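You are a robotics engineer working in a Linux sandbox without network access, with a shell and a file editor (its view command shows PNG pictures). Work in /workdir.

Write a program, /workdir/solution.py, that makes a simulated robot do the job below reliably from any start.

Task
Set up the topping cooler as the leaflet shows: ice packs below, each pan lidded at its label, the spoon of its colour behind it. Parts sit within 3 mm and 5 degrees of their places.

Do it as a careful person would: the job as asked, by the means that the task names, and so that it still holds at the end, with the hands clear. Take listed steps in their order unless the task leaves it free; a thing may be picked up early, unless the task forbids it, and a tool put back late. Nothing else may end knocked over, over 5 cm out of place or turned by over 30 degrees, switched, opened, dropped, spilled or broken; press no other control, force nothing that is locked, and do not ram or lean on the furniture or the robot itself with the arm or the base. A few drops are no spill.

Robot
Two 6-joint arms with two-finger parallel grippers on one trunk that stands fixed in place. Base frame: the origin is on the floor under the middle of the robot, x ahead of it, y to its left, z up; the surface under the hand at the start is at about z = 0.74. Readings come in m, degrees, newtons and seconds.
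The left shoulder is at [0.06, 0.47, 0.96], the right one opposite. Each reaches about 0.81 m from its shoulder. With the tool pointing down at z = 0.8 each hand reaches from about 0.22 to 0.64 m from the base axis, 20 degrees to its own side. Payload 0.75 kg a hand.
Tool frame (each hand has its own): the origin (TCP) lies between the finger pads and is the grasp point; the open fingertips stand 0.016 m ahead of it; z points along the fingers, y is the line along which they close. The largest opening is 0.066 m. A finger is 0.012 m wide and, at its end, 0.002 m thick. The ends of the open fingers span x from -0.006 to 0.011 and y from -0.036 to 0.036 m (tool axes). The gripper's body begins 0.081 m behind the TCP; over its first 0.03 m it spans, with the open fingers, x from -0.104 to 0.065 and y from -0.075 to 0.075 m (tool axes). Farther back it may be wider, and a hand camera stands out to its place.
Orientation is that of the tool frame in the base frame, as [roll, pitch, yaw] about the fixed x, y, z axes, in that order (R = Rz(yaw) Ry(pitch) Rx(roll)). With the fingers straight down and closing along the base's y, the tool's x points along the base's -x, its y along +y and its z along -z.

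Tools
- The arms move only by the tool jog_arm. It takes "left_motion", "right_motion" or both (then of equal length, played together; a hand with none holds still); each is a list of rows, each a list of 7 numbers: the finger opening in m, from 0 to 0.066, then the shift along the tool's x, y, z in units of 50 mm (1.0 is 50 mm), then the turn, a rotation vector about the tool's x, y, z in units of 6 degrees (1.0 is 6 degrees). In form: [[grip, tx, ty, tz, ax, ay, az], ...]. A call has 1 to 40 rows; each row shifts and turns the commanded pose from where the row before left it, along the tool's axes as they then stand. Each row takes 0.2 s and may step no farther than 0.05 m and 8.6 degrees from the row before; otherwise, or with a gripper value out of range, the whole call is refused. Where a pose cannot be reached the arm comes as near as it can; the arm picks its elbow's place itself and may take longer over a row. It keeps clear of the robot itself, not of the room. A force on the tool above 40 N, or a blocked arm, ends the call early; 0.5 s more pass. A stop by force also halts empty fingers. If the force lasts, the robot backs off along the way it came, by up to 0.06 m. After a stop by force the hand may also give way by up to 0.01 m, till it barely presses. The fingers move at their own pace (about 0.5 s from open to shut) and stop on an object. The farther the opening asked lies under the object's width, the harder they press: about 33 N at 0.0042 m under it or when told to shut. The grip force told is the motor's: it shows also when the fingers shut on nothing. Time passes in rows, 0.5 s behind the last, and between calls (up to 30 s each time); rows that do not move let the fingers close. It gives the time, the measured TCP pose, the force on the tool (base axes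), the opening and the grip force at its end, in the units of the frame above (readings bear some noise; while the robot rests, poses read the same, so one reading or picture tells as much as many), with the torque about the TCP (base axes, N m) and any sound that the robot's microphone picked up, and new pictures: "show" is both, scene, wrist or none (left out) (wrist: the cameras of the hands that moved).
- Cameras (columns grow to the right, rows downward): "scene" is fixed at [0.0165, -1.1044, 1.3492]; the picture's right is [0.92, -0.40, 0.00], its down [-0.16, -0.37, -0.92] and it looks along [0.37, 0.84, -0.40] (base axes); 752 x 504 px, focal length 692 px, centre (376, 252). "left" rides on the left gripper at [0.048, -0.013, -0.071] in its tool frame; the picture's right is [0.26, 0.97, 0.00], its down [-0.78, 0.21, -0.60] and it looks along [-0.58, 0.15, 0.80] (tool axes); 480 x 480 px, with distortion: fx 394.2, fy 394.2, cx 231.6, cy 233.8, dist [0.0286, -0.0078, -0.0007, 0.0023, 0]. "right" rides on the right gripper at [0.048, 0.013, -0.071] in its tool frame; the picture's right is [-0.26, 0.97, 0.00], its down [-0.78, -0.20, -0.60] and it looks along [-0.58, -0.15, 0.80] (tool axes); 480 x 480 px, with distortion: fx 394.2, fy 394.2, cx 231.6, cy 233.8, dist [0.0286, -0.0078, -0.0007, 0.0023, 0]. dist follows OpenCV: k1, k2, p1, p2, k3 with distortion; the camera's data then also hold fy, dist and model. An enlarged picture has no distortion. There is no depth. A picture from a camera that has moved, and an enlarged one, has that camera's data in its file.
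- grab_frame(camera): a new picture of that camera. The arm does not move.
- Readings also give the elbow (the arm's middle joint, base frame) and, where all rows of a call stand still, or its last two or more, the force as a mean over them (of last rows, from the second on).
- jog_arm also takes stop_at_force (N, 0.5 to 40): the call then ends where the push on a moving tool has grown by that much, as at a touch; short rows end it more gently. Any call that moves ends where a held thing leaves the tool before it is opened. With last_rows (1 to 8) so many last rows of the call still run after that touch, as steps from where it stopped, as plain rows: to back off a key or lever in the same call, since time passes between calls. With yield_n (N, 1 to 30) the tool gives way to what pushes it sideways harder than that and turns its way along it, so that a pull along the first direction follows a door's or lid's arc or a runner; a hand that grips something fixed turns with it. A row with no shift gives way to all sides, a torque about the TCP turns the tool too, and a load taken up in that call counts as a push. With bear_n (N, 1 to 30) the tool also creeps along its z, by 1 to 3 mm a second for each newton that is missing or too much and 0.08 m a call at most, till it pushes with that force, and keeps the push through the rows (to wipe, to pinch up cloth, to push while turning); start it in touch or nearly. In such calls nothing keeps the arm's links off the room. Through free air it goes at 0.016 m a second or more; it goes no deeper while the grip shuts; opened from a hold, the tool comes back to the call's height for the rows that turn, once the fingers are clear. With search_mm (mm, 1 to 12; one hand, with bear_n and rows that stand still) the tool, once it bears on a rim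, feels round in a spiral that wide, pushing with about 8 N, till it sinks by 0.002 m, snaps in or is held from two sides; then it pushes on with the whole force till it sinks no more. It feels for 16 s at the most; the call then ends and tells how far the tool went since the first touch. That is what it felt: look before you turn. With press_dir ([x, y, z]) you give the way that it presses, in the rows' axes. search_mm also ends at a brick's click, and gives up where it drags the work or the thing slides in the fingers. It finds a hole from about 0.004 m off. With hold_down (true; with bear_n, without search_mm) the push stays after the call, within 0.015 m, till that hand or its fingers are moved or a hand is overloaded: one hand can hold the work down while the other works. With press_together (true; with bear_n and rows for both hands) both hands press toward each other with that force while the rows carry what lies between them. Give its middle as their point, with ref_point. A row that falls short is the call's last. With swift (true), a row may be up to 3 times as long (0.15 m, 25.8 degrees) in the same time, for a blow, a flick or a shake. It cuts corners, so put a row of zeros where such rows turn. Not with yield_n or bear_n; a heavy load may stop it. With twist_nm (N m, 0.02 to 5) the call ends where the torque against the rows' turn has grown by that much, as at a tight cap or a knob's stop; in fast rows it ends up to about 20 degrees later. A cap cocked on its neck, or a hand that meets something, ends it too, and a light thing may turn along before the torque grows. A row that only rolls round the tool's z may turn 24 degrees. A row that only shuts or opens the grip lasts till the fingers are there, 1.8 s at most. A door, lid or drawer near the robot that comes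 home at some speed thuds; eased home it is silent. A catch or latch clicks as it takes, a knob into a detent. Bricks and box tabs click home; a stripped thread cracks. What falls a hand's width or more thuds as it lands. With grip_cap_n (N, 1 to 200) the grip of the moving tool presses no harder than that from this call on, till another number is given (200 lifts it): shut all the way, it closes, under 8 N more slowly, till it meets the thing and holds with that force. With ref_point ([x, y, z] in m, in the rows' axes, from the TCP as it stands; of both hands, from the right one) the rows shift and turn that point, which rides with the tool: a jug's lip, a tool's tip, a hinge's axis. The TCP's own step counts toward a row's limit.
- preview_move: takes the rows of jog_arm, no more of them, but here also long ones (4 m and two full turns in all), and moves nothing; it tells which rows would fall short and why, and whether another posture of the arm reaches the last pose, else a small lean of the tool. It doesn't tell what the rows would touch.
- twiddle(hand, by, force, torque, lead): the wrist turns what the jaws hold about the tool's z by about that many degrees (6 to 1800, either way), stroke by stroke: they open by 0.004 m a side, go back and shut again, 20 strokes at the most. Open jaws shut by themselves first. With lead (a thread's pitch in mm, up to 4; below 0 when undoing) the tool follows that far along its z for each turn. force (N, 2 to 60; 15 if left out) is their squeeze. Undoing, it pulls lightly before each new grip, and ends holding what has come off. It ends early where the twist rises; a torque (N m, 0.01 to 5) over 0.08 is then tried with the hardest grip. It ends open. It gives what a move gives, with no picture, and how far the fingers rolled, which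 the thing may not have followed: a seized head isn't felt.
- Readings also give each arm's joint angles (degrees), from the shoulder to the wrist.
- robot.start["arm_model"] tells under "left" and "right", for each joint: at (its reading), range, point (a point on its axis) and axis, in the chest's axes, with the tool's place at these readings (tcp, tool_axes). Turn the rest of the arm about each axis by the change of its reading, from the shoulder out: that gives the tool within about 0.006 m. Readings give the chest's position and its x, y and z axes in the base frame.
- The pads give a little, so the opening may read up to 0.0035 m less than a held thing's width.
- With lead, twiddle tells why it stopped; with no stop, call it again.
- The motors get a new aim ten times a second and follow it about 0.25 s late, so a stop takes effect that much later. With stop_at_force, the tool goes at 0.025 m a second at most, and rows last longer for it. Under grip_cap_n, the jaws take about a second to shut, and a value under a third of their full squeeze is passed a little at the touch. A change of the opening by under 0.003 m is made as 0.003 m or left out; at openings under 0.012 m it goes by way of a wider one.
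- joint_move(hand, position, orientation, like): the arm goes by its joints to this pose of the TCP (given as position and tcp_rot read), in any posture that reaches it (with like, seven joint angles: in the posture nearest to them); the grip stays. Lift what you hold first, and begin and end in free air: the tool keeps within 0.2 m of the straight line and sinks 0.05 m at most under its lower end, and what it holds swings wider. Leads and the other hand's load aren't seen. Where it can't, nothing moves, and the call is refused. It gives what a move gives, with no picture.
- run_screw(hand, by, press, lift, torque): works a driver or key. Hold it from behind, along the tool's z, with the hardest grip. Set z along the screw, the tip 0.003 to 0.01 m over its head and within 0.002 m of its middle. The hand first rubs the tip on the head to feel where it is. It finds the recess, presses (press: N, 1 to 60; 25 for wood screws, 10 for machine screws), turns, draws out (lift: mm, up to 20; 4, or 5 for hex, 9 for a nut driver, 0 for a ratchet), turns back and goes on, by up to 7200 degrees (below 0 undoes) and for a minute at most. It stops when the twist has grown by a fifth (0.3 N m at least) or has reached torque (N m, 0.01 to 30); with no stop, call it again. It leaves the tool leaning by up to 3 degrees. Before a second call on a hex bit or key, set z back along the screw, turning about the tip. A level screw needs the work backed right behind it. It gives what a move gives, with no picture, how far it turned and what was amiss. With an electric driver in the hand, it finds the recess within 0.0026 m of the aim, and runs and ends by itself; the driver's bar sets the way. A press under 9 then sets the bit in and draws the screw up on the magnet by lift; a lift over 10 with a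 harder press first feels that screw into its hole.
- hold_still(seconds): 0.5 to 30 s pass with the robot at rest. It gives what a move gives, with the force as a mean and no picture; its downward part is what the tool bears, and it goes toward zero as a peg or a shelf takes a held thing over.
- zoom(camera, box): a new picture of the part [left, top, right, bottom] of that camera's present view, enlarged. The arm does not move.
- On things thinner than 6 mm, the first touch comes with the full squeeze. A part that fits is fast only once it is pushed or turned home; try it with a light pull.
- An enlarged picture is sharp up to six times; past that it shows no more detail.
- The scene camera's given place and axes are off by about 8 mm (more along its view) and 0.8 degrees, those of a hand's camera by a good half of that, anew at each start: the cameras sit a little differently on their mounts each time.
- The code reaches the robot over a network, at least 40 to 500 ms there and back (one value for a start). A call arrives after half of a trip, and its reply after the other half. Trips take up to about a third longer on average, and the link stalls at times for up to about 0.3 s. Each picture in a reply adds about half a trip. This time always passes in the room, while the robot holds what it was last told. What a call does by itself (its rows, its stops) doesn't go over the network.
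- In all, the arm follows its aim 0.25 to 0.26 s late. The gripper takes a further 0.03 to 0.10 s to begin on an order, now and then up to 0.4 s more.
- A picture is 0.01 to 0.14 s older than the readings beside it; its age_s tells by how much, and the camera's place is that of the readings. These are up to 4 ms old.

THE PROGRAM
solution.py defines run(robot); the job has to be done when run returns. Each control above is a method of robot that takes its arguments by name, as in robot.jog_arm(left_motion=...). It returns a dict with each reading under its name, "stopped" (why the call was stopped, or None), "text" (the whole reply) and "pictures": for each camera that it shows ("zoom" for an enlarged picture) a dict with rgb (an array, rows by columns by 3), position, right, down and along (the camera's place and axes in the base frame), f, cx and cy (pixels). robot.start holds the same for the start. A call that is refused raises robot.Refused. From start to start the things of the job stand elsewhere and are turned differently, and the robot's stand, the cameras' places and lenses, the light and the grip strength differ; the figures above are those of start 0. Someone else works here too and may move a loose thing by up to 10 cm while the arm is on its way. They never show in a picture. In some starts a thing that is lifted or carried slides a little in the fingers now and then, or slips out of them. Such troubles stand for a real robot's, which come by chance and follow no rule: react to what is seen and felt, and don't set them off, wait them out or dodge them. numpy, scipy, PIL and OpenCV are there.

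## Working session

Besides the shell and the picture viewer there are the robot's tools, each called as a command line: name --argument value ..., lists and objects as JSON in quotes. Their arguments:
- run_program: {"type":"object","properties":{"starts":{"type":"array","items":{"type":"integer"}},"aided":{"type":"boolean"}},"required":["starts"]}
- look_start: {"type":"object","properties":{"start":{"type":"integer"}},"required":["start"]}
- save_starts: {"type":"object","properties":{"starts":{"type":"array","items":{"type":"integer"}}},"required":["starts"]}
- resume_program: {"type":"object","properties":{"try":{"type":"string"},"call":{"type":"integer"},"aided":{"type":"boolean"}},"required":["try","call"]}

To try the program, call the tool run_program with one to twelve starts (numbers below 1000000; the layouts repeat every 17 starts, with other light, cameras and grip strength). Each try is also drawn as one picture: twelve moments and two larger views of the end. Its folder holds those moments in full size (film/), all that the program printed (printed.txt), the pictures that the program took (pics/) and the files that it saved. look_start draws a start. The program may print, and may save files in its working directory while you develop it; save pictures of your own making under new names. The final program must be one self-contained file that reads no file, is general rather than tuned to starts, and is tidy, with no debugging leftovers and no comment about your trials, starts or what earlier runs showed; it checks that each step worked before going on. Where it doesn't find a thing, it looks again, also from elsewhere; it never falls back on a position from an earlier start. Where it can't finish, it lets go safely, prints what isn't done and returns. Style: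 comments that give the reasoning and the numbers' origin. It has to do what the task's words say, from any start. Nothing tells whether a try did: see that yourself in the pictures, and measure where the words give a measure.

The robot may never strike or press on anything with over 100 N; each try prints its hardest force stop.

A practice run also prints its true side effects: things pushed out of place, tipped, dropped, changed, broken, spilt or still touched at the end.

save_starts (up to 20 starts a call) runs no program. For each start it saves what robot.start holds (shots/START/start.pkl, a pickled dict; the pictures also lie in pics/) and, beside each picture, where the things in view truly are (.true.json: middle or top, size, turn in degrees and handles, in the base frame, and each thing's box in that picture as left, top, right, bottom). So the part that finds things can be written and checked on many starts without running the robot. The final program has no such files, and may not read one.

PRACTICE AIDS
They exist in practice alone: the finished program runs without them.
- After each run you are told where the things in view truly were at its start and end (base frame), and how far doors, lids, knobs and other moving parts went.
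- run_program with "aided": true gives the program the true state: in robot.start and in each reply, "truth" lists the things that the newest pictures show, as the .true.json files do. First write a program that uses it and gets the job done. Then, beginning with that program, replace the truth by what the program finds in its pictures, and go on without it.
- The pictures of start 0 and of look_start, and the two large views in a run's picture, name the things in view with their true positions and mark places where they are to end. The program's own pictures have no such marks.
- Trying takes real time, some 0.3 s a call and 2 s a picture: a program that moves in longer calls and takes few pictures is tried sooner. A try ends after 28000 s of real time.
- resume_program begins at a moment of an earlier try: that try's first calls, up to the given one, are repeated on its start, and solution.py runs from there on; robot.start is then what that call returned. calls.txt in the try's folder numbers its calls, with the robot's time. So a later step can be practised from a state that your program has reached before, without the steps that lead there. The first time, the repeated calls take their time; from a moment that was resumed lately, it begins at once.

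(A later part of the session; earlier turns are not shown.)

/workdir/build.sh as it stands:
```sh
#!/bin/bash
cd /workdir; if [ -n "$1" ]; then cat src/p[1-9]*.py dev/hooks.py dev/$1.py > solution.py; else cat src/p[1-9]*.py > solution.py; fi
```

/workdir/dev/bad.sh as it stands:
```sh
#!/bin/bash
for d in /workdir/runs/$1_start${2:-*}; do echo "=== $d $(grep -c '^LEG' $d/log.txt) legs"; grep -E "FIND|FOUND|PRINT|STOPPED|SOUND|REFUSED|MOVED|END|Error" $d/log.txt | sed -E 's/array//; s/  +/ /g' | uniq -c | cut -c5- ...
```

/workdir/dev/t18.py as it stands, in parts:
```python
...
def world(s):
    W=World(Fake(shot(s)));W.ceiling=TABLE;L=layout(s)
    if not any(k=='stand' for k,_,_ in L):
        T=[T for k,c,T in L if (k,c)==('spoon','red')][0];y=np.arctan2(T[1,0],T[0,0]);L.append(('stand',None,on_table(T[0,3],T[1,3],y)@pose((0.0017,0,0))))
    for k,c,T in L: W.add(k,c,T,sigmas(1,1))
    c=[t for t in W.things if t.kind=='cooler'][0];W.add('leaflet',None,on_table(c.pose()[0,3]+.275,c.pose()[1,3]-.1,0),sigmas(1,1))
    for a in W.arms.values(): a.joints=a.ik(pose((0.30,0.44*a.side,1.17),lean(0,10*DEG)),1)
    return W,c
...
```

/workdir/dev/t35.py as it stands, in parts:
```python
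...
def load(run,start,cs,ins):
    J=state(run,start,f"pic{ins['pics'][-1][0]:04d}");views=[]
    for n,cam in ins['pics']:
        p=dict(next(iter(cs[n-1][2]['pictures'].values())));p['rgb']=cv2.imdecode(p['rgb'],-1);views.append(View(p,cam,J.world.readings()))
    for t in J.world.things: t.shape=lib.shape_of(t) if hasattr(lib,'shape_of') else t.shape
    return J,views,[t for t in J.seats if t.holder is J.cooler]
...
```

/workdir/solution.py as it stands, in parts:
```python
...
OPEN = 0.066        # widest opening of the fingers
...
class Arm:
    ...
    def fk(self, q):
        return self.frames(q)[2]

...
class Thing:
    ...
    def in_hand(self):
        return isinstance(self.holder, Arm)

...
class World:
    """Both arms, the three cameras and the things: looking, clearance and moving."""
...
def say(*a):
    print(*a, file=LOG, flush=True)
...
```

```bash
cd /workdir && dev/bad.sh 026; for s in 12 5 14 15 16 4; do echo "== $s"; grep OFF runs/026_start$s/log.txt | grep spoon | tail -6 | sed -E 's/array//; s/  +/ /g' | cut -c1-130; done
```

```text
=== /workdir/runs/026_start12 18 legs
  1 PRINT the frame is not where it was; trying again
  1 FIND 188 frame [0.769 0.446 0.742]
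  1 FOUND 212 frame [0.735 0.524 0.748] 76 [ 0.002 -0.002 1. ] None [([0.727, 0.526, 0.746], 76.0, 0)] 46s
  1 END 736 1532.6 1263.5910377502441
=== /workdir/runs/026_start14 22 legs
  1 PRINT the red pan is not where it was; trying again
  1 FIND 341 red pan [ 0.364 -0.38 0.74 ]
  1 FOUND 365 red pan [ 0.312 -0.374 0.771] -52 [ 0.001 -0. 1. ] None [([0.318, -0.377, 0.77], -141.0, 0)] 35s
  1 PRINT the lid is not where it was; trying again
  1 FIND 433 lid [ 0.567 -0.46 0.74 ]
  1 FOUND 458 lid [ 0.569 -0.461 0.753] 2 [-0.002 0.001 1. ] None [([0.633, -0.237, 0.753], -101.0, 0), ([0.633, -0.336, 0.753], -97.0, 0), ([0.573, -0.459, 0.753], -
  1 END 926 1548.9 1383.9683909416199
=== /workdir/runs/026_start15 16 legs
  1 END 669 1038.2 816.0123994350433
=== /workdir/runs/026_start16 19 legs
  1 STOPPED 332 time_s: 545.7
  1 PRINT the red pan has slipped out of the fingers; trying again
  1 FIND 336 red pan [ 0.391 -0.455 0.772]
  1 FOUND 362 red pan [ 0.401 -0.464 0.77 ] 62 [ 0. -0. 1.] None [([0.401, -0.463, 0.77], 151.0, 0)] 35s
  1 END 809 1294.4 1123.5973374843597
=== /workdir/runs/026_start4 18 legs
  1 END 833 1331.9 1160.892446756363
=== /workdir/runs/026_start5 21 legs
  1 STOPPED 418 time_s: 704.4
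  1 PRINT the red pan has slipped out of the fingers; trying again
  1 FIND 421 red pan [0.3 0.002 0.759]
  1 FOUND 446 red pan [0.298 0.028 0.77 ] -5 [-0.001 -0. 1. ] None [([0.286, 0.034, 0.77], -94.0, 0)] 39s
  1 STOPPED 463 time_s: 796.1
  1 SOUND 463 heard: thud
  1 PRINT the red pan has slipped out of the fingers; trying again
  1 FIND 466 red pan [0.329 0.05 0.881]
  1 FOUND 490 red pan [0.29 0.028 0.77 ] -6 [-0.001 0. 1. ] None [([0.281, 0.035, 0.77], -95.0, 0)] 36s
  1 END 876 1513.8 1220.6916518211365
== 12
 OFF right brown spoon [ 2. -1. -0.] 2.1 TRUE (([ 2.1, -1. , 0. ]), 0.0, 2)
 OFF right blue spoon [ 2.1 1.1 -0.2] 2.2 TRUE (([2.1, 1. , 0. ]), 0.0, 2)
 OFF right red spoon [ 2.1 -0.1 0.1] 1.9 TRUE (([2.1, 0. , 0. ]), 0.0, 2)
 OFF left brown spoon [ 1.9 -1.1 0. ] 2.1 TRUE (([ 2.1, -1. , 0. ]), 0.0, 2)
 OFF left blue spoon [ 2. 0.9 -0.2] 2.1 TRUE (([2.1, 1. , 0. ]), 0.0, 2)
 OFF left red spoon [ 2. -0.3 -0.2] 1.9 TRUE (([2.1, 0. , 0. ]), 0.0, 2)
== 5
 OFF right brown spoon [2.1 0.5 0.1] 2.5 TRUE (([2.2, 1.3, 0. ]), 0.0, 3)
 OFF right blue spoon [ 2.2 0.5 -0.2] 2.9 TRUE (([1.9, 1.2, 0. ]), 0.0, 3)
 OFF right red spoon [2.1 0.1 0.3] 2.8 TRUE (([1.5, 1.1, 0. ]), 0.0, 3)
 OFF left brown spoon [2.1 0.4 0. ] 2.5 TRUE (([2.2, 1.3, 0. ]), 0.0, 3)
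 OFF left blue spoon [ 2.2 0.4 -0.1] 2.9 TRUE (([1.9, 1.2, 0. ]), 0.0, 3)
 OFF left red spoon [ 2. 0.1 -0. ] 2.8 TRUE (([1.5, 1.1, 0. ]), 0.0, 3)
== 14
 OFF right brown spoon [ 2. 0.3 -0.3] 2.6 TRUE (([2.1, 0. , 0. ]), 0.0, 2)
 OFF right blue spoon [ 1.9 0.9 -0.2] 2.5 TRUE (([2.1, 0. , 0. ]), 0.0, 2)
 OFF right red spoon [ 2.5 0.5 -0.4] 2.8 TRUE (([ 2.1, -1. , 0. ]), 0.0, 3)
 OFF left brown spoon [ 1.9 0.3 -0.3] 2.5 TRUE (([2.1, 0. , 0. ]), 0.0, 2)
 OFF left blue spoon [ 1.9 1. -0.2] 2.4 TRUE (([2.1, 0. , 0. ]), 0.0, 2)
 OFF left red spoon [ 2.3 0.3 -0.6] 2.7 TRUE (([ 2.1, -1. , 0. ]), 0.0, 3)
== 15
 OFF right brown spoon [ 2.1 1.4 -0.2] 2.5 TRUE (([2.1, 2. , 0. ]), 0.0, 2)
 OFF right blue spoon [ 2.1 0.6 -0.2] 2.3 TRUE (([2.1, 0. , 0. ]), 1.0, 2)
 OFF right red spoon [ 2.3 0.9 -0.2] 2.6 TRUE (([2.1, 0. , 0. ]), 0.0, 3)
 OFF left brown spoon [ 2.2 1.5 -0.3] 2.6 TRUE (([2.1, 2. , 0. ]), 0.0, 2)
 OFF left blue spoon [ 2.1 0.5 -0.2] 2.3 TRUE (([2.1, 0. , 0. ]), 1.0, 2)
 OFF left red spoon [ 2.2 0.7 -0.3] 2.5 TRUE (([2.1, 0. , 0. ]), 0.0, 3)
== 16
 OFF right brown spoon [ 2.2 -0.4 -0.1] 2.5 TRUE (([2.1, 0. , 0. ]), 0.0, 3)
 OFF right blue spoon [ 2. 0.2 -0.2] 2.8 TRUE (([2.1, 0. , 0. ]), 0.0, 3)
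 OFF right red spoon [1.9 0.2 0.2] 2.5 TRUE (([2.1, 0. , 0. ]), 0.0, 2)
 OFF left brown spoon [ 2.2 -0.5 -0.2] 2.6 TRUE (([2.1, 0. , 0. ]), 0.0, 3)
 OFF left blue spoon [ 2.1 0.2 -0.2] 2.8 TRUE (([2.1, 0. , 0. ]), 0.0, 3)
 OFF left red spoon [2.1 0.3 0.2] 2.7 TRUE (([2.1, 0. , 0. ]), 0.0, 2)
== 4
 OFF right brown spoon [ 2. -0.4 0.2] 1.7 TRUE (([2.1, 0. , 0. ]), 0.0, 2)
 OFF right blue spoon [ 2.2 -0. -0.3] 2.6 TRUE (([2.1, 0. , 0. ]), 0.0, 3)
 OFF right red spoon [ 2.1 -0.4 -0.2] 2.3 TRUE (([ 2.1, -1. , 0. ]), 0.0, 2)
 OFF left brown spoon [2.1 0. 0. ] 1.8 TRUE (([2.1, 0. , 0. ]), 0.0, 2)
 OFF left blue spoon [ 2.1 -0.2 -0.2] 2.5 TRUE (([2.1, 0. , 0. ]), 0.0, 3)
 OFF left red spoon [ 2.1 -0.4 -0.2] 2.4 TRUE (([ 2.1, -1. , 0. ]), 0.0, 2)
```

View /workdir/runs/026_start5/film.png

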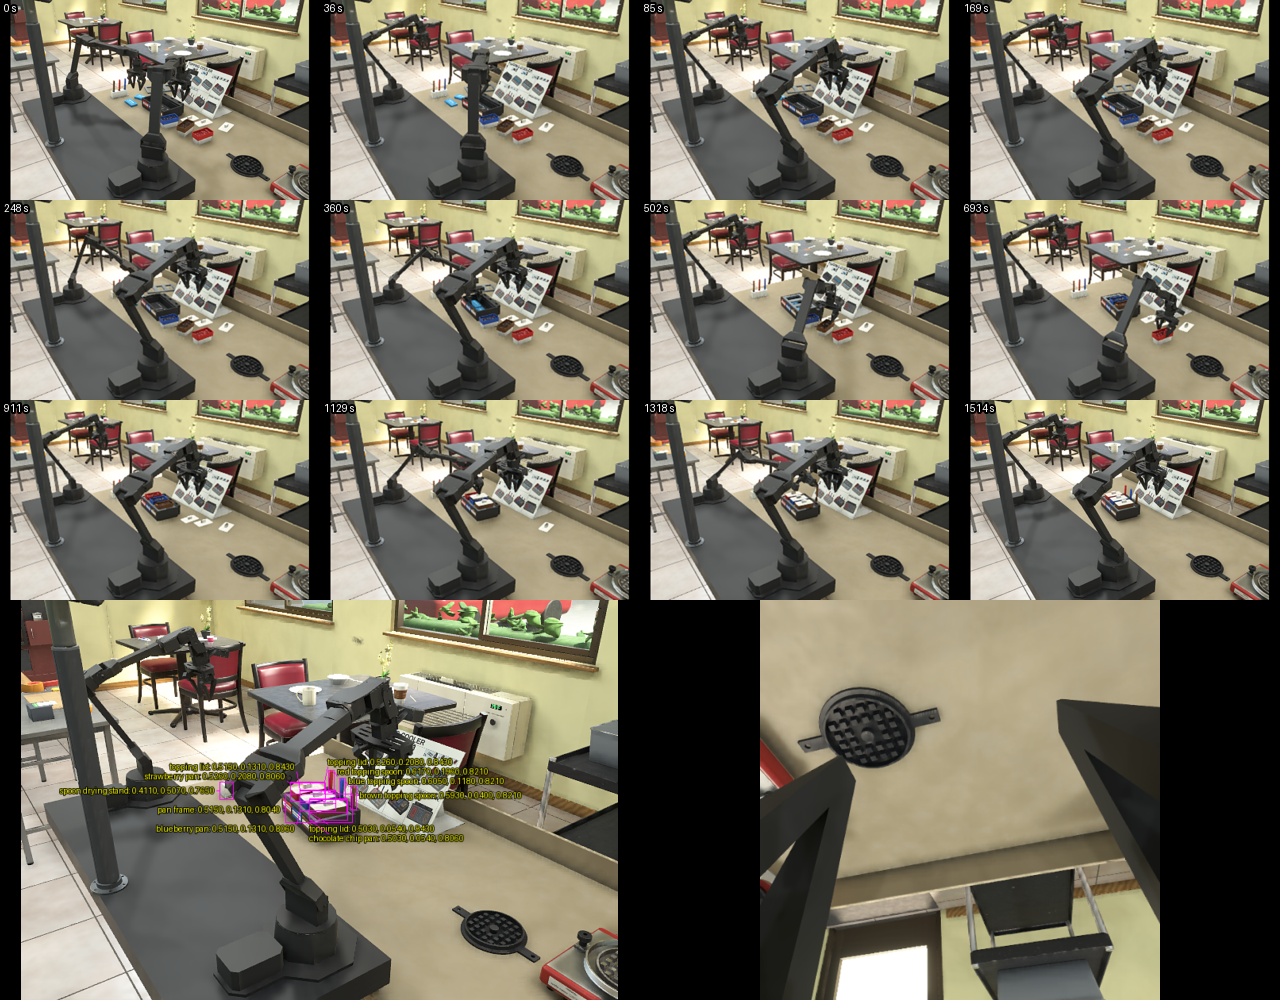

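```bash
cd /workdir && for d in runs/02[0-6]_start*; do grep -HE "^PRINT" $d/log.txt | sed -E 's#runs/##; s#/log.txt:PRINT##; s/; trying again//' | cut -c1-90; done | uniq -c | awk '{$1=$1};1' | head -80; ls -d runs/02[0-6]_start* | wc -l
```

```text
2 021_start0 something is in the way of the left hand
8 021_start0 the red spoon does not show in the fingers
13 022_start1 no clear way for the right arm
1 022_start1 Not finished: the blue pan could not be seated
14 022_start2 the frame does not show in the fingers
1 022_start2 Not finished: the frame could not be seated
3 022_start3 no clear way for the left arm
8 022_start3 no hand can take the ice pack
1 022_start3 Not finished: the ice pack could not be seated
1 023_start0 the frame was missed by the fingers
1 023_start0 something is in the way of the right hand
3 023_start1 the cooler is not where it was
1 023_start2 the frame has slipped out of the fingers
1 023_start3 the brown spoon is not where it was
1 023_start3 Not finished: the brown spoon cannot be found
1 023_start7 the ice pack has slipped out of the fingers
1 023_start7 the lid has slipped out of the fingers
1 024_start3 Giving up: the brown spoon could not be seated
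1 024_start3 Not done, as they are not in their places: brown spoon, blue spoon, red spoon
1 024_start5 the frame has slipped out of the fingers
1 024_start5 the left arm is at the end of its reach
1 024_start5 the brown spoon is not where it was
1 024_start5 the left arm was stopped (row 16 (row 16: the arm can't take that pose from thi
1 024_start9 the red pan has slipped out of the fingers
1 024_start9 something is in the way of the left hand
1 025_start11 the brown pan is not where it was
1 025_start12 something is in the way of the right hand
6 025_start12 something is in the way of the left hand
1 025_start12 the left arm is at the end of its reach
1 025_start12 the left arm was stopped (row 21 (row 21: the arm can't take that pose from th
1 025_start13 the brown pan has slipped out of the fingers
1 025_start3 the ice pack is not where it was
1 025_start5 the frame has slipped out of the fingers
1 025_start5 the red pan has slipped out of the fingers
2 025_start5 the left arm is at the end of its reach
1 025_start5 the brown spoon is not where it was
1 025_start5 the left arm is at the end of its reach
1 025_start5 the left arm was stopped (stopped in row 8 (left hand): the arm was blocked; th
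1 025_start7 the brown pan has slipped out of the fingers
1 026_start12 the frame is not where it was
1 026_start14 the red pan is not where it was
1 026_start14 the lid is not where it was
1 026_start16 the red pan has slipped out of the fingers
2 026_start5 the red pan has slipped out of the fingers
29
```

```bash
cd /workdir && for d in runs/02[3-6]_start*; do grep -A400 -E "^PRINT.*slipped" $d/log.txt | grep -E "^PRINT.*slipped|^FIND|^FOUND" | awk -v d=${d#runs/} '/^PRINT/{n=2;next} n>0{print d, $0; n--}' | sed -E 's/  +/ /g' | cut -c1-120; done; sed -n '/STOPPED 463/,+6p' runs/026_start5/log.txt | cut -c1-200; grep -B12 "STOPPED 418" runs/026_start5/log.txt | cut -c1-150
```

```text
024_start5 FIND 200 frame [0.348 0.121 0.768]
024_start5 FOUND 224 frame [0.349 0.123 0.746] -91 [ 0. -0.001 1. ] None [([0.337, 0.131, 0.746], 90.0, 0)] 44s
024_start9 FIND 365 red pan [ 0.302 -0.001 0.773]
024_start9 FOUND 389 red pan [0.307 0.001 0.77 ] 2 [0.001 0.001 1. ] None [([0.3, -0.002, 0.77], -88.0, 0)] 47s
025_start13 FIND 247 brown pan [ 0.499 -0.22 0.772]
025_start13 FOUND 272 brown pan [ 0.497 -0.209 0.77 ] -7 [0.002 0.001 1. ] None [([0.491, -0.216, 0.77], -97.0, 0)] 56s
025_start5 FIND 170 frame [0.353 0.124 0.85 ]
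025_start5 FOUND 194 frame [0.389 0.143 0.745] 84 [ 0. -0. 1.] None [([0.377, 0.151, 0.746], 85.0, 0)] 54s
025_start5 FIND 334 red pan [ 0.455 -0.234 0.768]
025_start5 FOUND 359 red pan [ 0.486 -0.277 0.77 ] -9 [0.001 0. 1. ] None [([0.481, -0.269, 0.77], -98.0, 0)] 50s
025_start7 FIND 331 brown pan [ 0.553 -0.367 0.842]
025_start7 FOUND 357 brown pan [ 0.555 -0.365 0.77 ] 12 [-0.002 0. 1. ] None [([0.548, -0.372, 0.77], -79.0, 0)] 52s
026_start16 FIND 336 red pan [ 0.391 -0.455 0.772]
026_start16 FOUND 362 red pan [ 0.401 -0.464 0.77 ] 62 [ 0. -0. 1.] None [([0.401, -0.463, 0.77], 151.0, 0)] 35s
026_start5 FIND 421 red pan [0.3 0.002 0.759]
026_start5 FOUND 446 red pan [0.298 0.028 0.77 ] -5 [-0.001 -0. 1. ] None [([0.286, 0.034, 0.77], -94.0, 0)] 39s
026_start5 FIND 466 red pan [0.329 0.05 0.881]
026_start5 FOUND 490 red pan [0.29 0.028 0.77 ] -6 [-0.001 0. 1. ] None [([0.281, 0.035, 0.77], -95.0, 0)] 36s
STOPPED 463 time_s: 796.1
left_position: [0.3244, 0.0686, 0.9386]
left_tcp_rot: [-173.5, -9.8, -11.0]
left_contact_force: [0.3, -1.2, 0.5]
left_torque: [0.02, 0.08, 0.0]
left_gripper_width: 0.0
left_finger_force: 22.0
      settle 408 [1.8 0.4] [ 0.1  0.1 -0.   0.1  0.2  0.2]
      settle 410 [6.4 1.9 0.4] [ 0.1  0.1 -0.1  0.1  0.1  0.3]
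      settle 411 [6.2 0.8] [ 0.1  0.3 -0.3  0.1  0.3  0.3]
   picture 412 right
    see red pan True r124:0.83 [-0.   0.1  0.  -0.   0.   0. ]
      settle 412 [1.1] [ 0.1  0.3 -0.3  0.1  0.3  0.3]
   picture 415 right
    see red pan True r108:0.82 [-0.2 -0.1 -0.  -0.1  0.2  0.1]
leg call 415 t=696 red pan right g=0.0 at [ 0.503 -0.32   0.767] c=0.0 tilt=10F q=[17 39 77  4 73 21] -> spot [0.3  0.   0.74] c=0.3 tilt=10F q=[59 50
      move 416 right 21 [59. 47. 61.  9. 77. 57.] [-0.1 -0.5  0.5  0.  -0.8 -0.2]
   picture 417 right
    see red pan True r108:0.82 [ 0.1  0.2  0.1  0.2 -0.1  0. ]
STOPPED 418 time_s: 704.4
```

```bash
cd /workdir && cat dev/e11.py; cat dev/lib.py | head -70; cat dev/t48.py
```

```text
def body(R, job, W):
    L, Rt = W.arms['left'], W.arms['right']; sp = L.load
    for yaw in (-90, -45, 0):
        P = pose((0.33, 0.0, 0.93), rot_z(yaw * DEG))
        T = P @ inv(sp.estimate.value)
        q = next((q for q in (L.reach(T, 1), L.reach(T, -1)) if q is not None), None)
        say('spoon', yaw, q)
        if q is None: continue
        W.home(Rt); W.travel(L, q)
        W.picture('scene', apply(sp.pose(), (0, 0, 0.065)), 0.16)
        W.picture('left')
        for heading in (60, 90, 120):
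            for tilt in (55, 50, 60):
                T = W.aim(Rt, apply(sp.pose(), (0, 0, 0.065)), (heading + 180) * DEG, -tilt * DEG, 0.2)
                q = next((q for q in (Rt.reach(T, 1), Rt.reach(T, -1)) if q is not None), None)
                if q is not None and W.try_travel(Rt, q):
                    W.picture('right'); W.picture('right', apply(sp.pose(), (0, 0, 0.065)), 0.15); W.picture('right', apply(sp.pose(), (0, 0, 0.03)), 0.075); say('view', yaw, heading, tilt); break
def run(robot): resumed(robot, '019_start0', 'pic0067', body)
"""offline helpers: loads src as one module"""
import glob,pickle,sys,json,time,os
exec(''.join(open(f).read() for f in sorted(glob.glob('/workdir/src/p[1-9]*.py'))))
np.set_printoptions(precision=3, suppress=True, linewidth=170)
log=print
class Fake:
    class Refused(Exception): pass
    def __init__(s,start): s.start=start
def shot(n): return pickle.load(open(f'/workdir/shots/{n}/start.pkl','rb'))
def calls(run,start=None):
    f=glob.glob(f'/workdir/runs/{run:03d}_*/calls.pkl')[0]
    st,cs=pickle.load(open(f,'rb'))
    for name,kw,r in cs:
        if r:
            for p in r['pictures'].values(): p['rgb']=cv2.imdecode(p['rgb'],-1)
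    return st,cs
def save(ims,fn,cols=3):
    h=max(i.shape[0] for i in ims);w=max(i.shape[1] for i in ims);rows=(len(ims)+cols-1)//cols;M=np.zeros((rows*h,cols*w,3),np.uint8)
    for k,i in enumerate(ims): M[k//cols*h:k//cols*h+i.shape[0],k%cols*w:k%cols*w+i.shape[1]]=np.clip(i,0,255) if i.ndim==3 else np.clip(i,0,255)[...,None]
    cv2.imwrite(fn,M[...,::-1])
def overlay(view,items,scale=1,visible=None):
    im=cv2.resize(np.clip(view.image,0,255).astype(np.uint8),None,fx=scale,fy=scale,interpolation=cv2.INTER_CUBIC)
    for it in items:
        S,M=it[:2];vis=it[2] if len(it)>2 else (lambda p:np.ones(len(p),bool));col=it[3] if len(it)>3 else (0,255,0)
        for u in edge_samples(S,view,M,vis,4).pixel: cv2.circle(im,tuple(((u+.5)*scale-.5).round().astype(int)),0 if scale<2 else 1,col,-1)
    return im
KIND={'ice pack':('ice pack',None,0),'pan frame':('frame',None,0),'strawberry pan':('pan','red',90),'blueberry pan':('pan','blue',90),'chocolate chip pan':('pan','brown',90),'topping lid':('lid',None,90),'red topping spoon':('spoon','red',90),'blue topping spoon':('spoon','blue',90),'brown topping spoon':('spoon','brown',90),'spoon drying stand':('stand',None,90),'topping cooler':('cooler',None,90)}
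def truth_pose(t):
    kind,colour,dy=KIND.get(t['name'],('leaflet',None,90) if 'leaflet' in t['name'] else (None,None,0))
    if kind is None: return None
    R=rot_z((t['yaw']+dy)*DEG)
    if kind=='spoon':
        R=R@rot_y(t['tilt']*DEG); return kind,colour,pose(np.array(t['centre'])-R[:,2]*0.065,R)
    return kind,colour,pose([t['centre'][0],t['centre'][1],t['centre'][2]-t['size'][2]/2],R)
def layout(n):
    out=[]
    for f in glob.glob(f'/workdir/shots/{n}/pics/*.true.json'):
        for t in json.load(open(f))['things']:
            p=truth_pose(t)
            if p and not any(p[0]==o[0] and np.linalg.norm(p[2][:3,3]-o[2][:3,3])<0.005 for o in out): out.append(p)
    if not any(o[0]=='cooler' for o in out): out.append(('cooler',None,on_table(.544,{9:.02,16:-.03}[n],0)))
    return out
def calls(run,start,decode=True):
    f=open(f'/workdir/runs/{run:03d}_start{start}/calls.pkl','rb');st=pickle.load(f);cs=[]
    if isinstance(st,tuple): st,cs=st
    while True:
        try: cs.append(pickle.load(f))
        except Exception: break
    for name,kw,r in cs:
        if r and decode:
            for p in r['pictures'].values(): p['rgb']=cv2.imdecode(p['rgb'],-1)
    return st,cs
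def replay(run,start):
    st,cs=calls(run,start);W=World(Fake(st));views=[]
    for k,(name,kw,r) in enumerate(cs):
        if not r: continue
        if 'left_position' in r:
            for a in W.arms.values(): a.note(r)
        for c,p in r['pictures'].items():
            c=kw.get('camera',c)
            if c in W.arms: W.arms[c].note_picture(p)
            v=View(p,c,W.readings());v.truth=r.get('truth');v.call=k+1;views.append(v)
    return W,views
import copy
SUPPORT=globals().get('SUPPORT') or {k:0.25 for k in SHAPES}
def fingers(W,views):
    for name,arm in W.arms.items():
        vs=[v for v in views if v.camera==name]
        m=copy.copy(vs[0]);m.image=np.mean([v.image for v in vs[:4]],0)
        S=draw_fingers(vs[0].readings[name].opening);model=lambda:inv(arm.mount.value)
from lib import *
run,s=int(sys.argv[1]),int(sys.argv[2]);st,cs=calls(run,s,False);ims=[]
for n in map(int,sys.argv[3:]):
    J=state(run,s,f'pic{n:04d}');W=J.world;name,kw,r=cs[n-1]
    p=dict(next(iter(r['pictures'].values())));p['rgb']=cv2.imdecode(p['rgb'],-1);v=View(p,kw['camera'],W.readings())
    items=[(t.shape,inv(W.camera(v.camera,v.readings))@t.pose(),W.visibility(v,t),(255,0,255) if t.in_hand() else (0,255,0)) for t in W.things if t.kind!='leaflet']
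    v.image=255*(np.clip(v.image,0,255)/255)**.7
    im=overlay(v,items,2)
    if v.camera=='scene': im=im[:960,272:1232]
    im=cv2.resize(im,(720,720),interpolation=cv2.INTER_AREA);cv2.putText(im,str(n),(5,20),0,.6,(255,255,0),2);ims.append(im)
save(ims,'m0.png',2)
```

```bash
cd /workdir && cat > dev/e12.py <<'E'
# injected drops at random rows of a carry
_rng = None; _armed = {}
DROP = {'ice pack': 0.25, 'frame': 0.25, 'pan': 0.25, 'lid': 0.25, 'spoon': 0.25}
_take = take
def take(world, thing, stance):
    global _rng
    if _rng is None: _rng = np.random.default_rng(int(abs(world.robot.start['left_position'][2] * 1e4 + world.robot.start['pictures']['scene']['rgb'].sum())) + 1)
    _take(world, thing, stance)
    _armed['on'] = thing.in_hand() and not _armed.get(id(thing)) and _rng.random() < DROP[thing.kind]
_jog = World.jog
def jog(self, arm, rows):
    if arm.load and _armed.get('on') and len(rows) > 9:
        _armed['on'] = False; _armed[id(arm.load)] = True
        k = int(_rng.integers(4, min(len(rows), 34) + 1)); wide = min(arm.opening + 0.012, OPEN)
        rows = [list(r) for r in rows[:k]] + [[wide, 0, 0, 0, 0, 0, 0]] * 2 + [[0, 0, 0, 0, 0, 0, 0]] * 4
        rows[k - 1][0] = wide
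        say('MOVED inject', arm.load.name, k); arm.synced = False
        try: return _jog(self, arm, rows)
        finally: arm.command = arm.fk(arm.joints)
    return _jog(self, arm, rows)
World.jog = jog
E
./build.sh e12 && python3 -c "import ast;ast.parse(open('solution.py').read())"
```

```text
(no output)
```

run_program --starts '[17,18,19,23,25,26]' --aided true

```text
start 17: the program ran to its end; ended at 1467 s after 784 calls; force stops 0; side effects: none; picture: runs/027_start17/film.png
truly, at the start (base frame, m): ice pack middle [0.413, 0.289, 0.75], turned -115.0 degrees; ice pack middle [0.524, 0.303, 0.75], turned -101.0 degrees; pan frame middle [0.727, 0.374, 0.746], turned -99.0 degrees; strawberry pan middle [0.412, -0.36, 0.77], turned -116.0 degrees; topping lid middle [0.616, -0.142, 0.753], turned -77.0 degrees; red topping spoon middle [0.543, 0.416, 0.81], turned -86.0 degrees; blueberry pan middle [0.478, -0.114, 0.77], turned -81.0 degrees; topping lid middle [0.631, -0.239, 0.753], turned -89.0 degrees; blue topping spoon middle [0.588, 0.419, 0.81], turned -86.0 degrees; chocolate chip pan middle [0.408, -0.22, 0.77], turned -97.0 degrees; topping lid middle [0.576, -0.335, 0.753], turned -87.0 degrees; brown topping spoon middle [0.498, 0.413, 0.81], turned -86.0 degrees; topping cooler middle [0.544, 0.07, 0.776], turned -90.0 degrees
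truly, at the end (base frame, m): pan frame middle [0.515, 0.09, 0.804], turned -111.0 degrees; strawberry pan middle [0.543, 0.163, 0.806], turned -111.0 degrees; topping lid middle [0.515, 0.09, 0.843], turned -111.0 degrees; red topping spoon middle [0.542, 0.416, 0.81], turned -86.0 degrees; blueberry pan middle [0.515, 0.09, 0.806], turned -111.0 degrees; topping lid middle [0.543, 0.163, 0.843], turned -111.0 degrees; blue topping spoon middle [0.587, 0.419, 0.81], turned -86.0 degrees; chocolate chip pan middle [0.486, 0.016, 0.806], turned 69.0 degrees; topping lid middle [0.487, 0.016, 0.843], turned -111.0 degrees; brown topping spoon middle [0.581, 0.325, 0.745], turned 171.0 degrees; spoon drying stand middle [0.538, 0.416, 0.765], turned -86.0 degrees
the ice pack has slipped out of the fingers; trying again
the blue pan has slipped out of the fingers; trying again
the red pan has slipped out of the fingers; trying again
the lid has slipped out of the fingers; trying again
the lid is not where it was; trying again
the brown spoon has slipped out of the fingers; trying again
Giving up: no hand can take the brown spoon
Not done, as they are not in their places: brown spoon, blue spoon, red spoon

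start 18: the program ran to its end; ended at 2288 s after 1158 calls; force stops 0; side effects: none; picture: runs/027_start18/film.png
truly, at the start (base frame, m): ice pack middle [0.362, 0.096, 0.75], turned 37.0 degrees; ice pack middle [0.483, 0.197, 0.75], turned -103.0 degrees; pan frame middle [0.763, 0.309, 0.746], turned 44.0 degrees; strawberry pan middle [0.473, -0.423, 0.77], turned -73.0 degrees; topping lid middle [0.633, -0.228, 0.753], turned -88.0 degrees; red topping spoon middle [0.458, 0.324, 0.81], turned -104.0 degrees; blueberry pan middle [0.5, -0.212, 0.77], turned -92.0 degrees; topping lid middle [0.641, -0.336, 0.753], turned -92.0 degrees; blue topping spoon middle [0.501, 0.313, 0.81], turned -104.0 degrees; chocolate chip pan middle [0.477, -0.319, 0.77], turned -89.0 degrees; topping lid middle [0.751, -0.422, 0.753], turned -89.0 degrees; brown topping spoon middle [0.414, 0.335, 0.81], turned -104.0 degrees; topping cooler middle [0.544, -0.03, 0.776], turned -90.0 degrees; spoon drying stand middle [0.453, 0.325, 0.765], turned -104.0 degrees; black waffle grid middle [0.52, -0.75, 0.749], turned -90.0 degrees
truly, at the end (base frame, m): pan frame middle [0.528, -0.032, 0.804], turned -90.0 degrees; strawberry pan middle [0.529, 0.049, 0.806], turned 90.0 degrees; topping lid middle [0.528, -0.11, 0.843], turned -90.0 degrees; red topping spoon middle [0.457, 0.324, 0.81], turned -105.0 degrees; blueberry pan middle [0.528, -0.03, 0.806], turned -90.0 degrees; topping lid middle [0.527, -0.03, 0.843], turned -90.0 degrees; blue topping spoon middle [0.501, 0.313, 0.81], turned -105.0 degrees; chocolate chip pan middle [0.528, -0.111, 0.806], turned -90.0 degrees; topping lid middle [0.53, 0.049, 0.843], turned -90.0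 degrees; brown topping spoon middle [0.397, 0.142, 0.745], turned -178.0 degrees; spoon drying stand middle [0.453, 0.325, 0.765], turned -105.0 degrees
the frame has slipped out of the fingers; trying again
the brown pan has slipped out of the fingers; trying again
the red pan has slipped out of the fingers; trying again
the lid has slipped out of the fingers; trying again
the brown spoon is not where it was; trying again
Giving up: no hand can take the brown spoon
Not done, as they are not in their places: brown spoon, blue spoon, red spoon

start 19: the program ran to its end; ended at 782 s after 365 calls; force stops 0; side effects: none; picture: runs/027_start19/film.png
truly, at the start (base frame, m): ice pack middle [0.425, 0.281, 0.75], turned -107.0 degrees; ice pack middle [0.537, 0.322, 0.75], turned -119.0 degrees; pan frame middle [0.772, 0.393, 0.746], turned -6.0 degrees; strawberry pan middle [0.51, -0.355, 0.77], turned -89.0 degrees; topping lid middle [0.582, -0.131, 0.753], turned -116.0 degrees; red topping spoon middle [0.413, 0.44, 0.81], turned -86.0 degrees; blueberry pan middle [0.379, -0.051, 0.77], turned -88.0 degrees; topping lid middle [0.716, -0.238, 0.753], turned -88.0 degrees; blue topping spoon middle [0.458, 0.443, 0.81], turned -86.0 degrees; chocolate chip pan middle [0.406, -0.177, 0.77], turned -117.0 degrees; topping lid middle [0.652, -0.35, 0.753], turned -118.0 degrees; brown topping spoon middle [0.368, 0.436, 0.81], turned -86.0 degrees; topping cooler middle [0.544, 0.07, 0.776], turned -90.0 degrees
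truly, at the end (base frame, m): ice pack middle [0.529, 0.002, 0.762], turned 99.0 degrees; ice pack middle [0.511, 0.115, 0.762], turned -81.0 degrees; pan frame middle [0.52, 0.057, 0.804], turned 99.0 degrees; strawberry pan middle [0.51, -0.355, 0.77], turned -89.0 degrees; topping lid middle [0.582, -0.131, 0.753], turned -116.0 degrees; red topping spoon middle [0.413, 0.44, 0.81], turned -86.0 degrees; blueberry pan middle [0.379, -0.051, 0.77], turned -88.0 degrees; topping lid middle [0.716, -0.238, 0.753], turned -88.0 degrees; blue topping spoon middle [0.458, 0.443, 0.81], turned -86.0 degrees; chocolate chip pan middle [0.325, -0.203, 0.767], turned 27.0 degrees; topping lid middle [0.652, -0.35, 0.753], turned -118.0 degrees; brown topping spoon middle [0.368, 0.436, 0.81], turned -86.0 degrees; spoon drying stand middle [0.409, 0.439, 0.765], turned -86.0 degrees
the ice pack has slipped out of the fingers; trying again
the frame has slipped out of the fingers; trying again
the brown pan is not where it was; trying again
the brown pan has slipped out of the fingers; trying again
Giving up: no hand can take the brown pan
Not done, as they are not in their places: brown pan, blue pan, red pan, lid, lid, lid, brown spoon, blue spoon, red spoon

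start 23: the program ran to its end; ended at 1531 s after 901 calls; force stops 0; side effects: none; picture: runs/027_start23/film.png
truly, at the start (base frame, m): ice pack middle [0.477, 0.283, 0.75], turned -92.0 degrees; ice pack middle [0.552, 0.251, 0.75], turned -90.0 degrees; pan frame middle [0.767, 0.318, 0.746], turned -166.0 degrees; strawberry pan middle [0.434, -0.382, 0.77], turned -67.0 degrees; topping lid middle [0.586, -0.181, 0.753], turned -104.0 degrees; red topping spoon middle [0.495, 0.428, 0.81], turned -92.0 degrees; blueberry pan middle [0.395, -0.176, 0.77], turned -88.0 degrees; topping lid middle [0.623, -0.293, 0.753], turned -87.0 degrees; blue topping spoon middle [0.54, 0.426, 0.81], turned -92.0 degrees; chocolate chip pan middle [0.426, -0.268, 0.77], turned -79.0 degrees; topping lid middle [0.7, -0.4, 0.753], turned -95.0 degrees; brown topping spoon middle [0.45, 0.429, 0.81], turned -92.0 degrees; spoon drying stand middle [0.491, 0.428, 0.765], turned -92.0 degrees
truly, at the end (base frame, m): pan frame middle [0.51, 0.038, 0.804], turned -90.0 degrees; strawberry pan middle [0.511, 0.116, 0.806], turned -90.0 degrees; topping lid middle [0.51, -0.041, 0.843], turned -91.0 degrees; red topping spoon middle [0.495, 0.428, 0.81], turned -92.0 degrees; blueberry pan middle [0.51, 0.037, 0.806], turned 90.0 degrees; topping lid middle [0.511, 0.037, 0.843], turned -90.0 degrees; blue topping spoon middle [0.618, 0.291, 0.745], turned 18.0 degrees; chocolate chip pan middle [0.51, -0.041, 0.806], turned -91.0 degrees; topping lid middle [0.512, 0.116, 0.843], turned -91.0 degrees; brown topping spoon middle [0.602, -0.043, 0.821], turned -90.0 degrees; spoon drying stand middle [0.49, 0.428, 0.765], turned -92.0 degrees
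the blue pan has slipped out of the fingers; trying again
the lid has slipped out of the fingers; trying again
the blue spoon has slipped out of the fingers; trying again
Giving up: no hand can take the blue spoon
Not done, as they are not in their places: blue spoon, red spoon

start 25: the program ran to its end; ended at 1648 s after 891 calls; force stops 0; side effects: none; picture: runs/027_start25/film.png
truly, at the start (base frame, m): ice pack middle [0.358, 0.291, 0.75], turned -68.0 degrees; ice pack middle [0.526, 0.28, 0.75], turned -75.0 degrees; pan frame middle [0.724, 0.402, 0.746], turned -3.0 degrees; strawberry pan middle [0.493, -0.377, 0.77], turned -30.0 degrees; topping lid middle [0.64, -0.133, 0.753], turned -86.0 degrees; red topping spoon middle [0.479, 0.442, 0.81], turned -76.0 degrees; blueberry pan middle [0.506, -0.137, 0.77], turned -71.0 degrees; topping lid middle [0.645, -0.222, 0.753], turned -89.0 degrees; blue topping spoon middle [0.523, 0.453, 0.81], turned -76.0 degrees; chocolate chip pan middle [0.473, -0.247, 0.77], turned -71.0 degrees; topping lid middle [0.634, -0.358, 0.753], turned -69.0 degrees; brown topping spoon middle [0.436, 0.431, 0.81], turned -76.0 degrees; topping cooler middle [0.544, 0.07, 0.776], turned -90.0 degrees; spoon drying stand middle [0.475, 0.441, 0.765], turned -76.0 degrees
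truly, at the end (base frame, m): pan frame middle [0.512, 0.052, 0.804], turned -90.0 degrees; strawberry pan middle [0.511, 0.132, 0.806], turned -89.0 degrees; topping lid middle [0.512, 0.053, 0.843], turned -89.0 degrees; red topping spoon middle [0.603, 0.132, 0.821], turned -89.0 degrees; blueberry pan middle [0.511, 0.053, 0.806], turned 91.0 degrees; topping lid middle [0.511, 0.132, 0.843], turned -90.0 degrees; blue topping spoon middle [0.604, 0.053, 0.821], turned -89.0 degrees; chocolate chip pan middle [0.511, -0.028, 0.806], turned 91.0 degrees; topping lid middle [0.512, -0.028, 0.843], turned -89.0 degrees; brown topping spoon middle [0.605, -0.026, 0.821], turned -90.0 degrees; spoon drying stand middle [0.473, 0.441, 0.765], turned -76.0 degrees
the frame is not where it was; trying again
the blue pan has slipped out of the fingers; trying again
the red pan has slipped out of the fingers; trying again
the lid has slipped out of the fingers; trying again

start 26: the program ran to its end; ended at 433 s after 222 calls; force stops 0; side effects: none; picture: runs/027_start26/film.png
truly, at the start (base frame, m): ice pack middle [0.389, 0.155, 0.75], turned -96.0 degrees; ice pack middle [0.561, 0.294, 0.75], turned -143.0 degrees; pan frame middle [0.753, 0.326, 0.746], turned -94.0 degrees; strawberry pan middle [0.461, -0.413, 0.77], turned -103.0 degrees; topping lid middle [0.617, -0.183, 0.753], turned 91.0 degrees; red topping spoon middle [0.484, 0.405, 0.81], turned -83.0 degrees; blueberry pan middle [0.475, -0.185, 0.77], turned -67.0 degrees; topping lid middle [0.654, -0.268, 0.753], turned -90.0 degrees; blue topping spoon middle [0.528, 0.41, 0.81], turned -83.0 degrees; chocolate chip pan middle [0.487, -0.299, 0.77], turned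 -98.0 degrees; topping lid middle [0.766, -0.365, 0.753], turned -77.0 degrees; brown topping spoon middle [0.439, 0.399, 0.81], turned -83.0 degrees; topping cooler middle [0.544, 0.02, 0.776], turned -90.0 degrees
truly, at the end (base frame, m): ice pack middle [0.51, -0.02, 0.762], turned -90.0 degrees; ice pack middle [0.511, 0.095, 0.762], turned -91.0 degrees; pan frame middle [0.836, 0.346, 0.746], turned -95.0 degrees; strawberry pan middle [0.461, -0.413, 0.77], turned -103.0 degrees; topping lid middle [0.617, -0.183, 0.753], turned 91.0 degrees; red topping spoon middle [0.484, 0.405, 0.81], turned -83.0 degrees; blueberry pan middle [0.475, -0.185, 0.77], turned -67.0 degrees; topping lid middle [0.654, -0.268, 0.753], turned -90.0 degrees; blue topping spoon middle [0.528, 0.41, 0.81], turned -83.0 degrees; chocolate chip pan middle [0.487, -0.299, 0.77], turned -98.0 degrees; topping lid middle [0.766, -0.365, 0.753], turned -77.0 degrees; brown topping spoon middle [0.439, 0.399, 0.81], turned -83.0 degrees; spoon drying stand middle [0.479, 0.404, 0.765], turned -83.0 degrees
the ice pack has slipped out of the fingers; trying again
the frame is not where it was; trying again
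Giving up: no hand can take the frame
Not done, as they are not in their places: frame, brown pan, blue pan, red pan, lid, lid, lid, brown spoon, blue spoon, red spoon
```

```bash
cd /workdir && for s in 17 18 19 23 26; do echo "== $s"; grep -E "^LEG|^leg|FIND|FOUND|PRINT|MOVED|SOUND" runs/027_start$s/log.txt | sed -E 's/ g=[0-9.]+//; s/ q=\[[^]]*\]//g; s/array//; s/  +/ /g; s/ call//' | grep -v "Not done" | tail -8 | cut -c1-175; done; sed -n '70,200p' dev/lib.py | grep -A14 "def state"
```

```text
== 17
leg 718 t=1336 lid left at [0.301 0.001 0.771] c=0.0 tilt=0 -> seat [0.543 0.171 0.832] c=0.6 tilt=0 (0s)
LEG 743 t=1369 brown spoon left at [0.488 0.419 0.747] c=2.4 tilt=45F -> seat [ 0.575 -0.008 0.757] c=1.7 tilt=48F (0s)
leg 756 t=1399 brown spoon left at [0.489 0.417 0.821] c=0.0 tilt=45F -> seat [ 0.575 -0.008 0.757] c=1.7 tilt=48F (0s)
MOVED inject brown spoon 16
PRINT the brown spoon has slipped out of the fingers; trying again
FIND 759 brown spoon [0.527 0.223 0.882]
FOUND 784 brown spoon [0.579 0.334 0.747] -98 [-1. -0. 0.001] None [([0.581, 0.325, 0.745], 171.0, 90)] 55s
PRINT Giving up: no hand can take the brown spoon
== 18
leg 1078 t=2096 lid left at [0.347 0.12 0.768] c=0.0 tilt=30F -> seat [0.528 0.057 0.83 ] c=0.4 tilt=30F (0s)
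LEG 1102 t=2141 brown spoon left at [0.4 0.343 0.745] c=2.2 tilt=65F -> spot [0.35 0.265 0.745] c=1.3 tilt=20 (3s)
leg 1118 t=2176 brown spoon left at [0.4 0.343 0.816] c=0.0 tilt=65F -> spot [0.35 0.265 0.745] c=1.1 tilt=21 (1s)
LEG 1128 t=2203 brown spoon right at [0.35 0.267 0.745] c=1.7 tilt=40F -> seat [ 0.621 -0.099 0.756] c=2.8 tilt=48 (0s)
PRINT the brown spoon is not where it was; trying again
FIND 1132 brown spoon [0.35 0.267 0.745]
FOUND 1158 brown spoon [0.393 0.147 0.745] -87 [-1. -0. -0.001] None [([0.397, 0.142, 0.745], -178.0, 90)] 57s
PRINT Giving up: no hand can take the brown spoon
== 19
LEG 325 t=688 brown pan right at [ 0.345 -0.148 0.74 ] c=0.4 tilt=30F -> seat [ 0.531 -0.023 0.777] c=0.5 tilt=30F (0s)
leg 337 t=710 brown pan right at [ 0.345 -0.149 0.769] c=0.0 tilt=30F -> seat [ 0.531 -0.023 0.777] c=0.5 tilt=30F (0s)
MOVED inject brown pan 27
SOUND 338 heard: thud
PRINT the brown pan has slipped out of the fingers; trying again
FIND 340 brown pan [ 0.406 -0.231 0.854]
FOUND 365 brown pan [ 0.324 -0.204 0.766] -59 [0.015 0.981 0.193] None [([0.325, -0.203, 0.767], 27.0, 78)] 57s
PRINT Giving up: no hand can take the brown pan
== 23
LEG 861 t=1440 blue spoon left at [0.532 0.428 0.746] c=4.6 tilt=65 -> spot [0.383 0.456 0.745] c=1.1 tilt=20F (3s)
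leg 874 t=1467 blue spoon left at [0.534 0.427 0.818] c=0.0 tilt=65 -> seat [0.599 0.038 0.766] c=11.2 tilt=66 (1s)
MOVED inject blue spoon 8
SOUND 875 heard: thud
PRINT the blue spoon has slipped out of the fingers; trying again
FIND 877 blue spoon [0.546 0.354 0.863]
FOUND 901 blue spoon [0.618 0.294 0.746] 108 [ 1. 0. -0.001] None [([0.618, 0.291, 0.745], 18.0, 90)] 52s
PRINT Giving up: no hand can take the blue spoon
== 26
leg 129 t=282 ice pack left at [0.39 0.159 0.767] c=0.0 tilt=20F -> seat [ 0.509 -0.02 0.753] c=1.8 tilt=20F (1s)
LEG 159 t=322 ice pack left at [0.564 0.295 0.74 ] c=0.3 tilt=10F -> seat [0.51 0.097 0.753] c=0.3 tilt=10F (1s)
leg 172 t=337 ice pack left at [0.562 0.297 0.771] c=0.0 tilt=10F -> seat [0.51 0.097 0.753] c=0.3 tilt=10F (1s)
LEG 190 t=360 frame left at [0.755 0.327 0.74 ] c=0.8 tilt=40F -> seat [0.51 0.039 0.799] c=0.7 tilt=40F (1s)
PRINT the frame is not where it was; trying again
FIND 198 frame [0.753 0.326 0.74 ]
FOUND 222 frame [0.839 0.347 0.746] 85 [-0.004 -0.001 1. ] None [([0.836, 0.346, 0.746], -95.0, 0)] 56s
PRINT Giving up: no hand can take the frame
def state(run,start,name,st=None):
    L=Loader(open(f'/workdir/runs/{run:03d}_start{start}/state/{name}.pkl','rb'));L.robot=Fake(st);return L.load()
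def commands(st,cs):
    """per jog call: (n, arm, command joints per row, joints after, reply)"""
    W=World(Fake(st));cmd={n:a.command.copy() for n,a in W.arms.items()};out=[]
    for k,(name,kw,r) in enumerate(cs):
        if not r: continue
        if 'left_position' in r:
            for a in W.arms.values(): a.note(r)
        if name=='joint_move': cmd[kw['hand']]=pose(kw['position'],Rotation.from_euler('xyz',kw['orientation'],degrees=True).as_matrix())
        if name=='jog_arm':
            for n,a in W.arms.items():
                if n+'_motion' in kw:
                    qs=[]
                    for row in kw[n+'_motion']:
```

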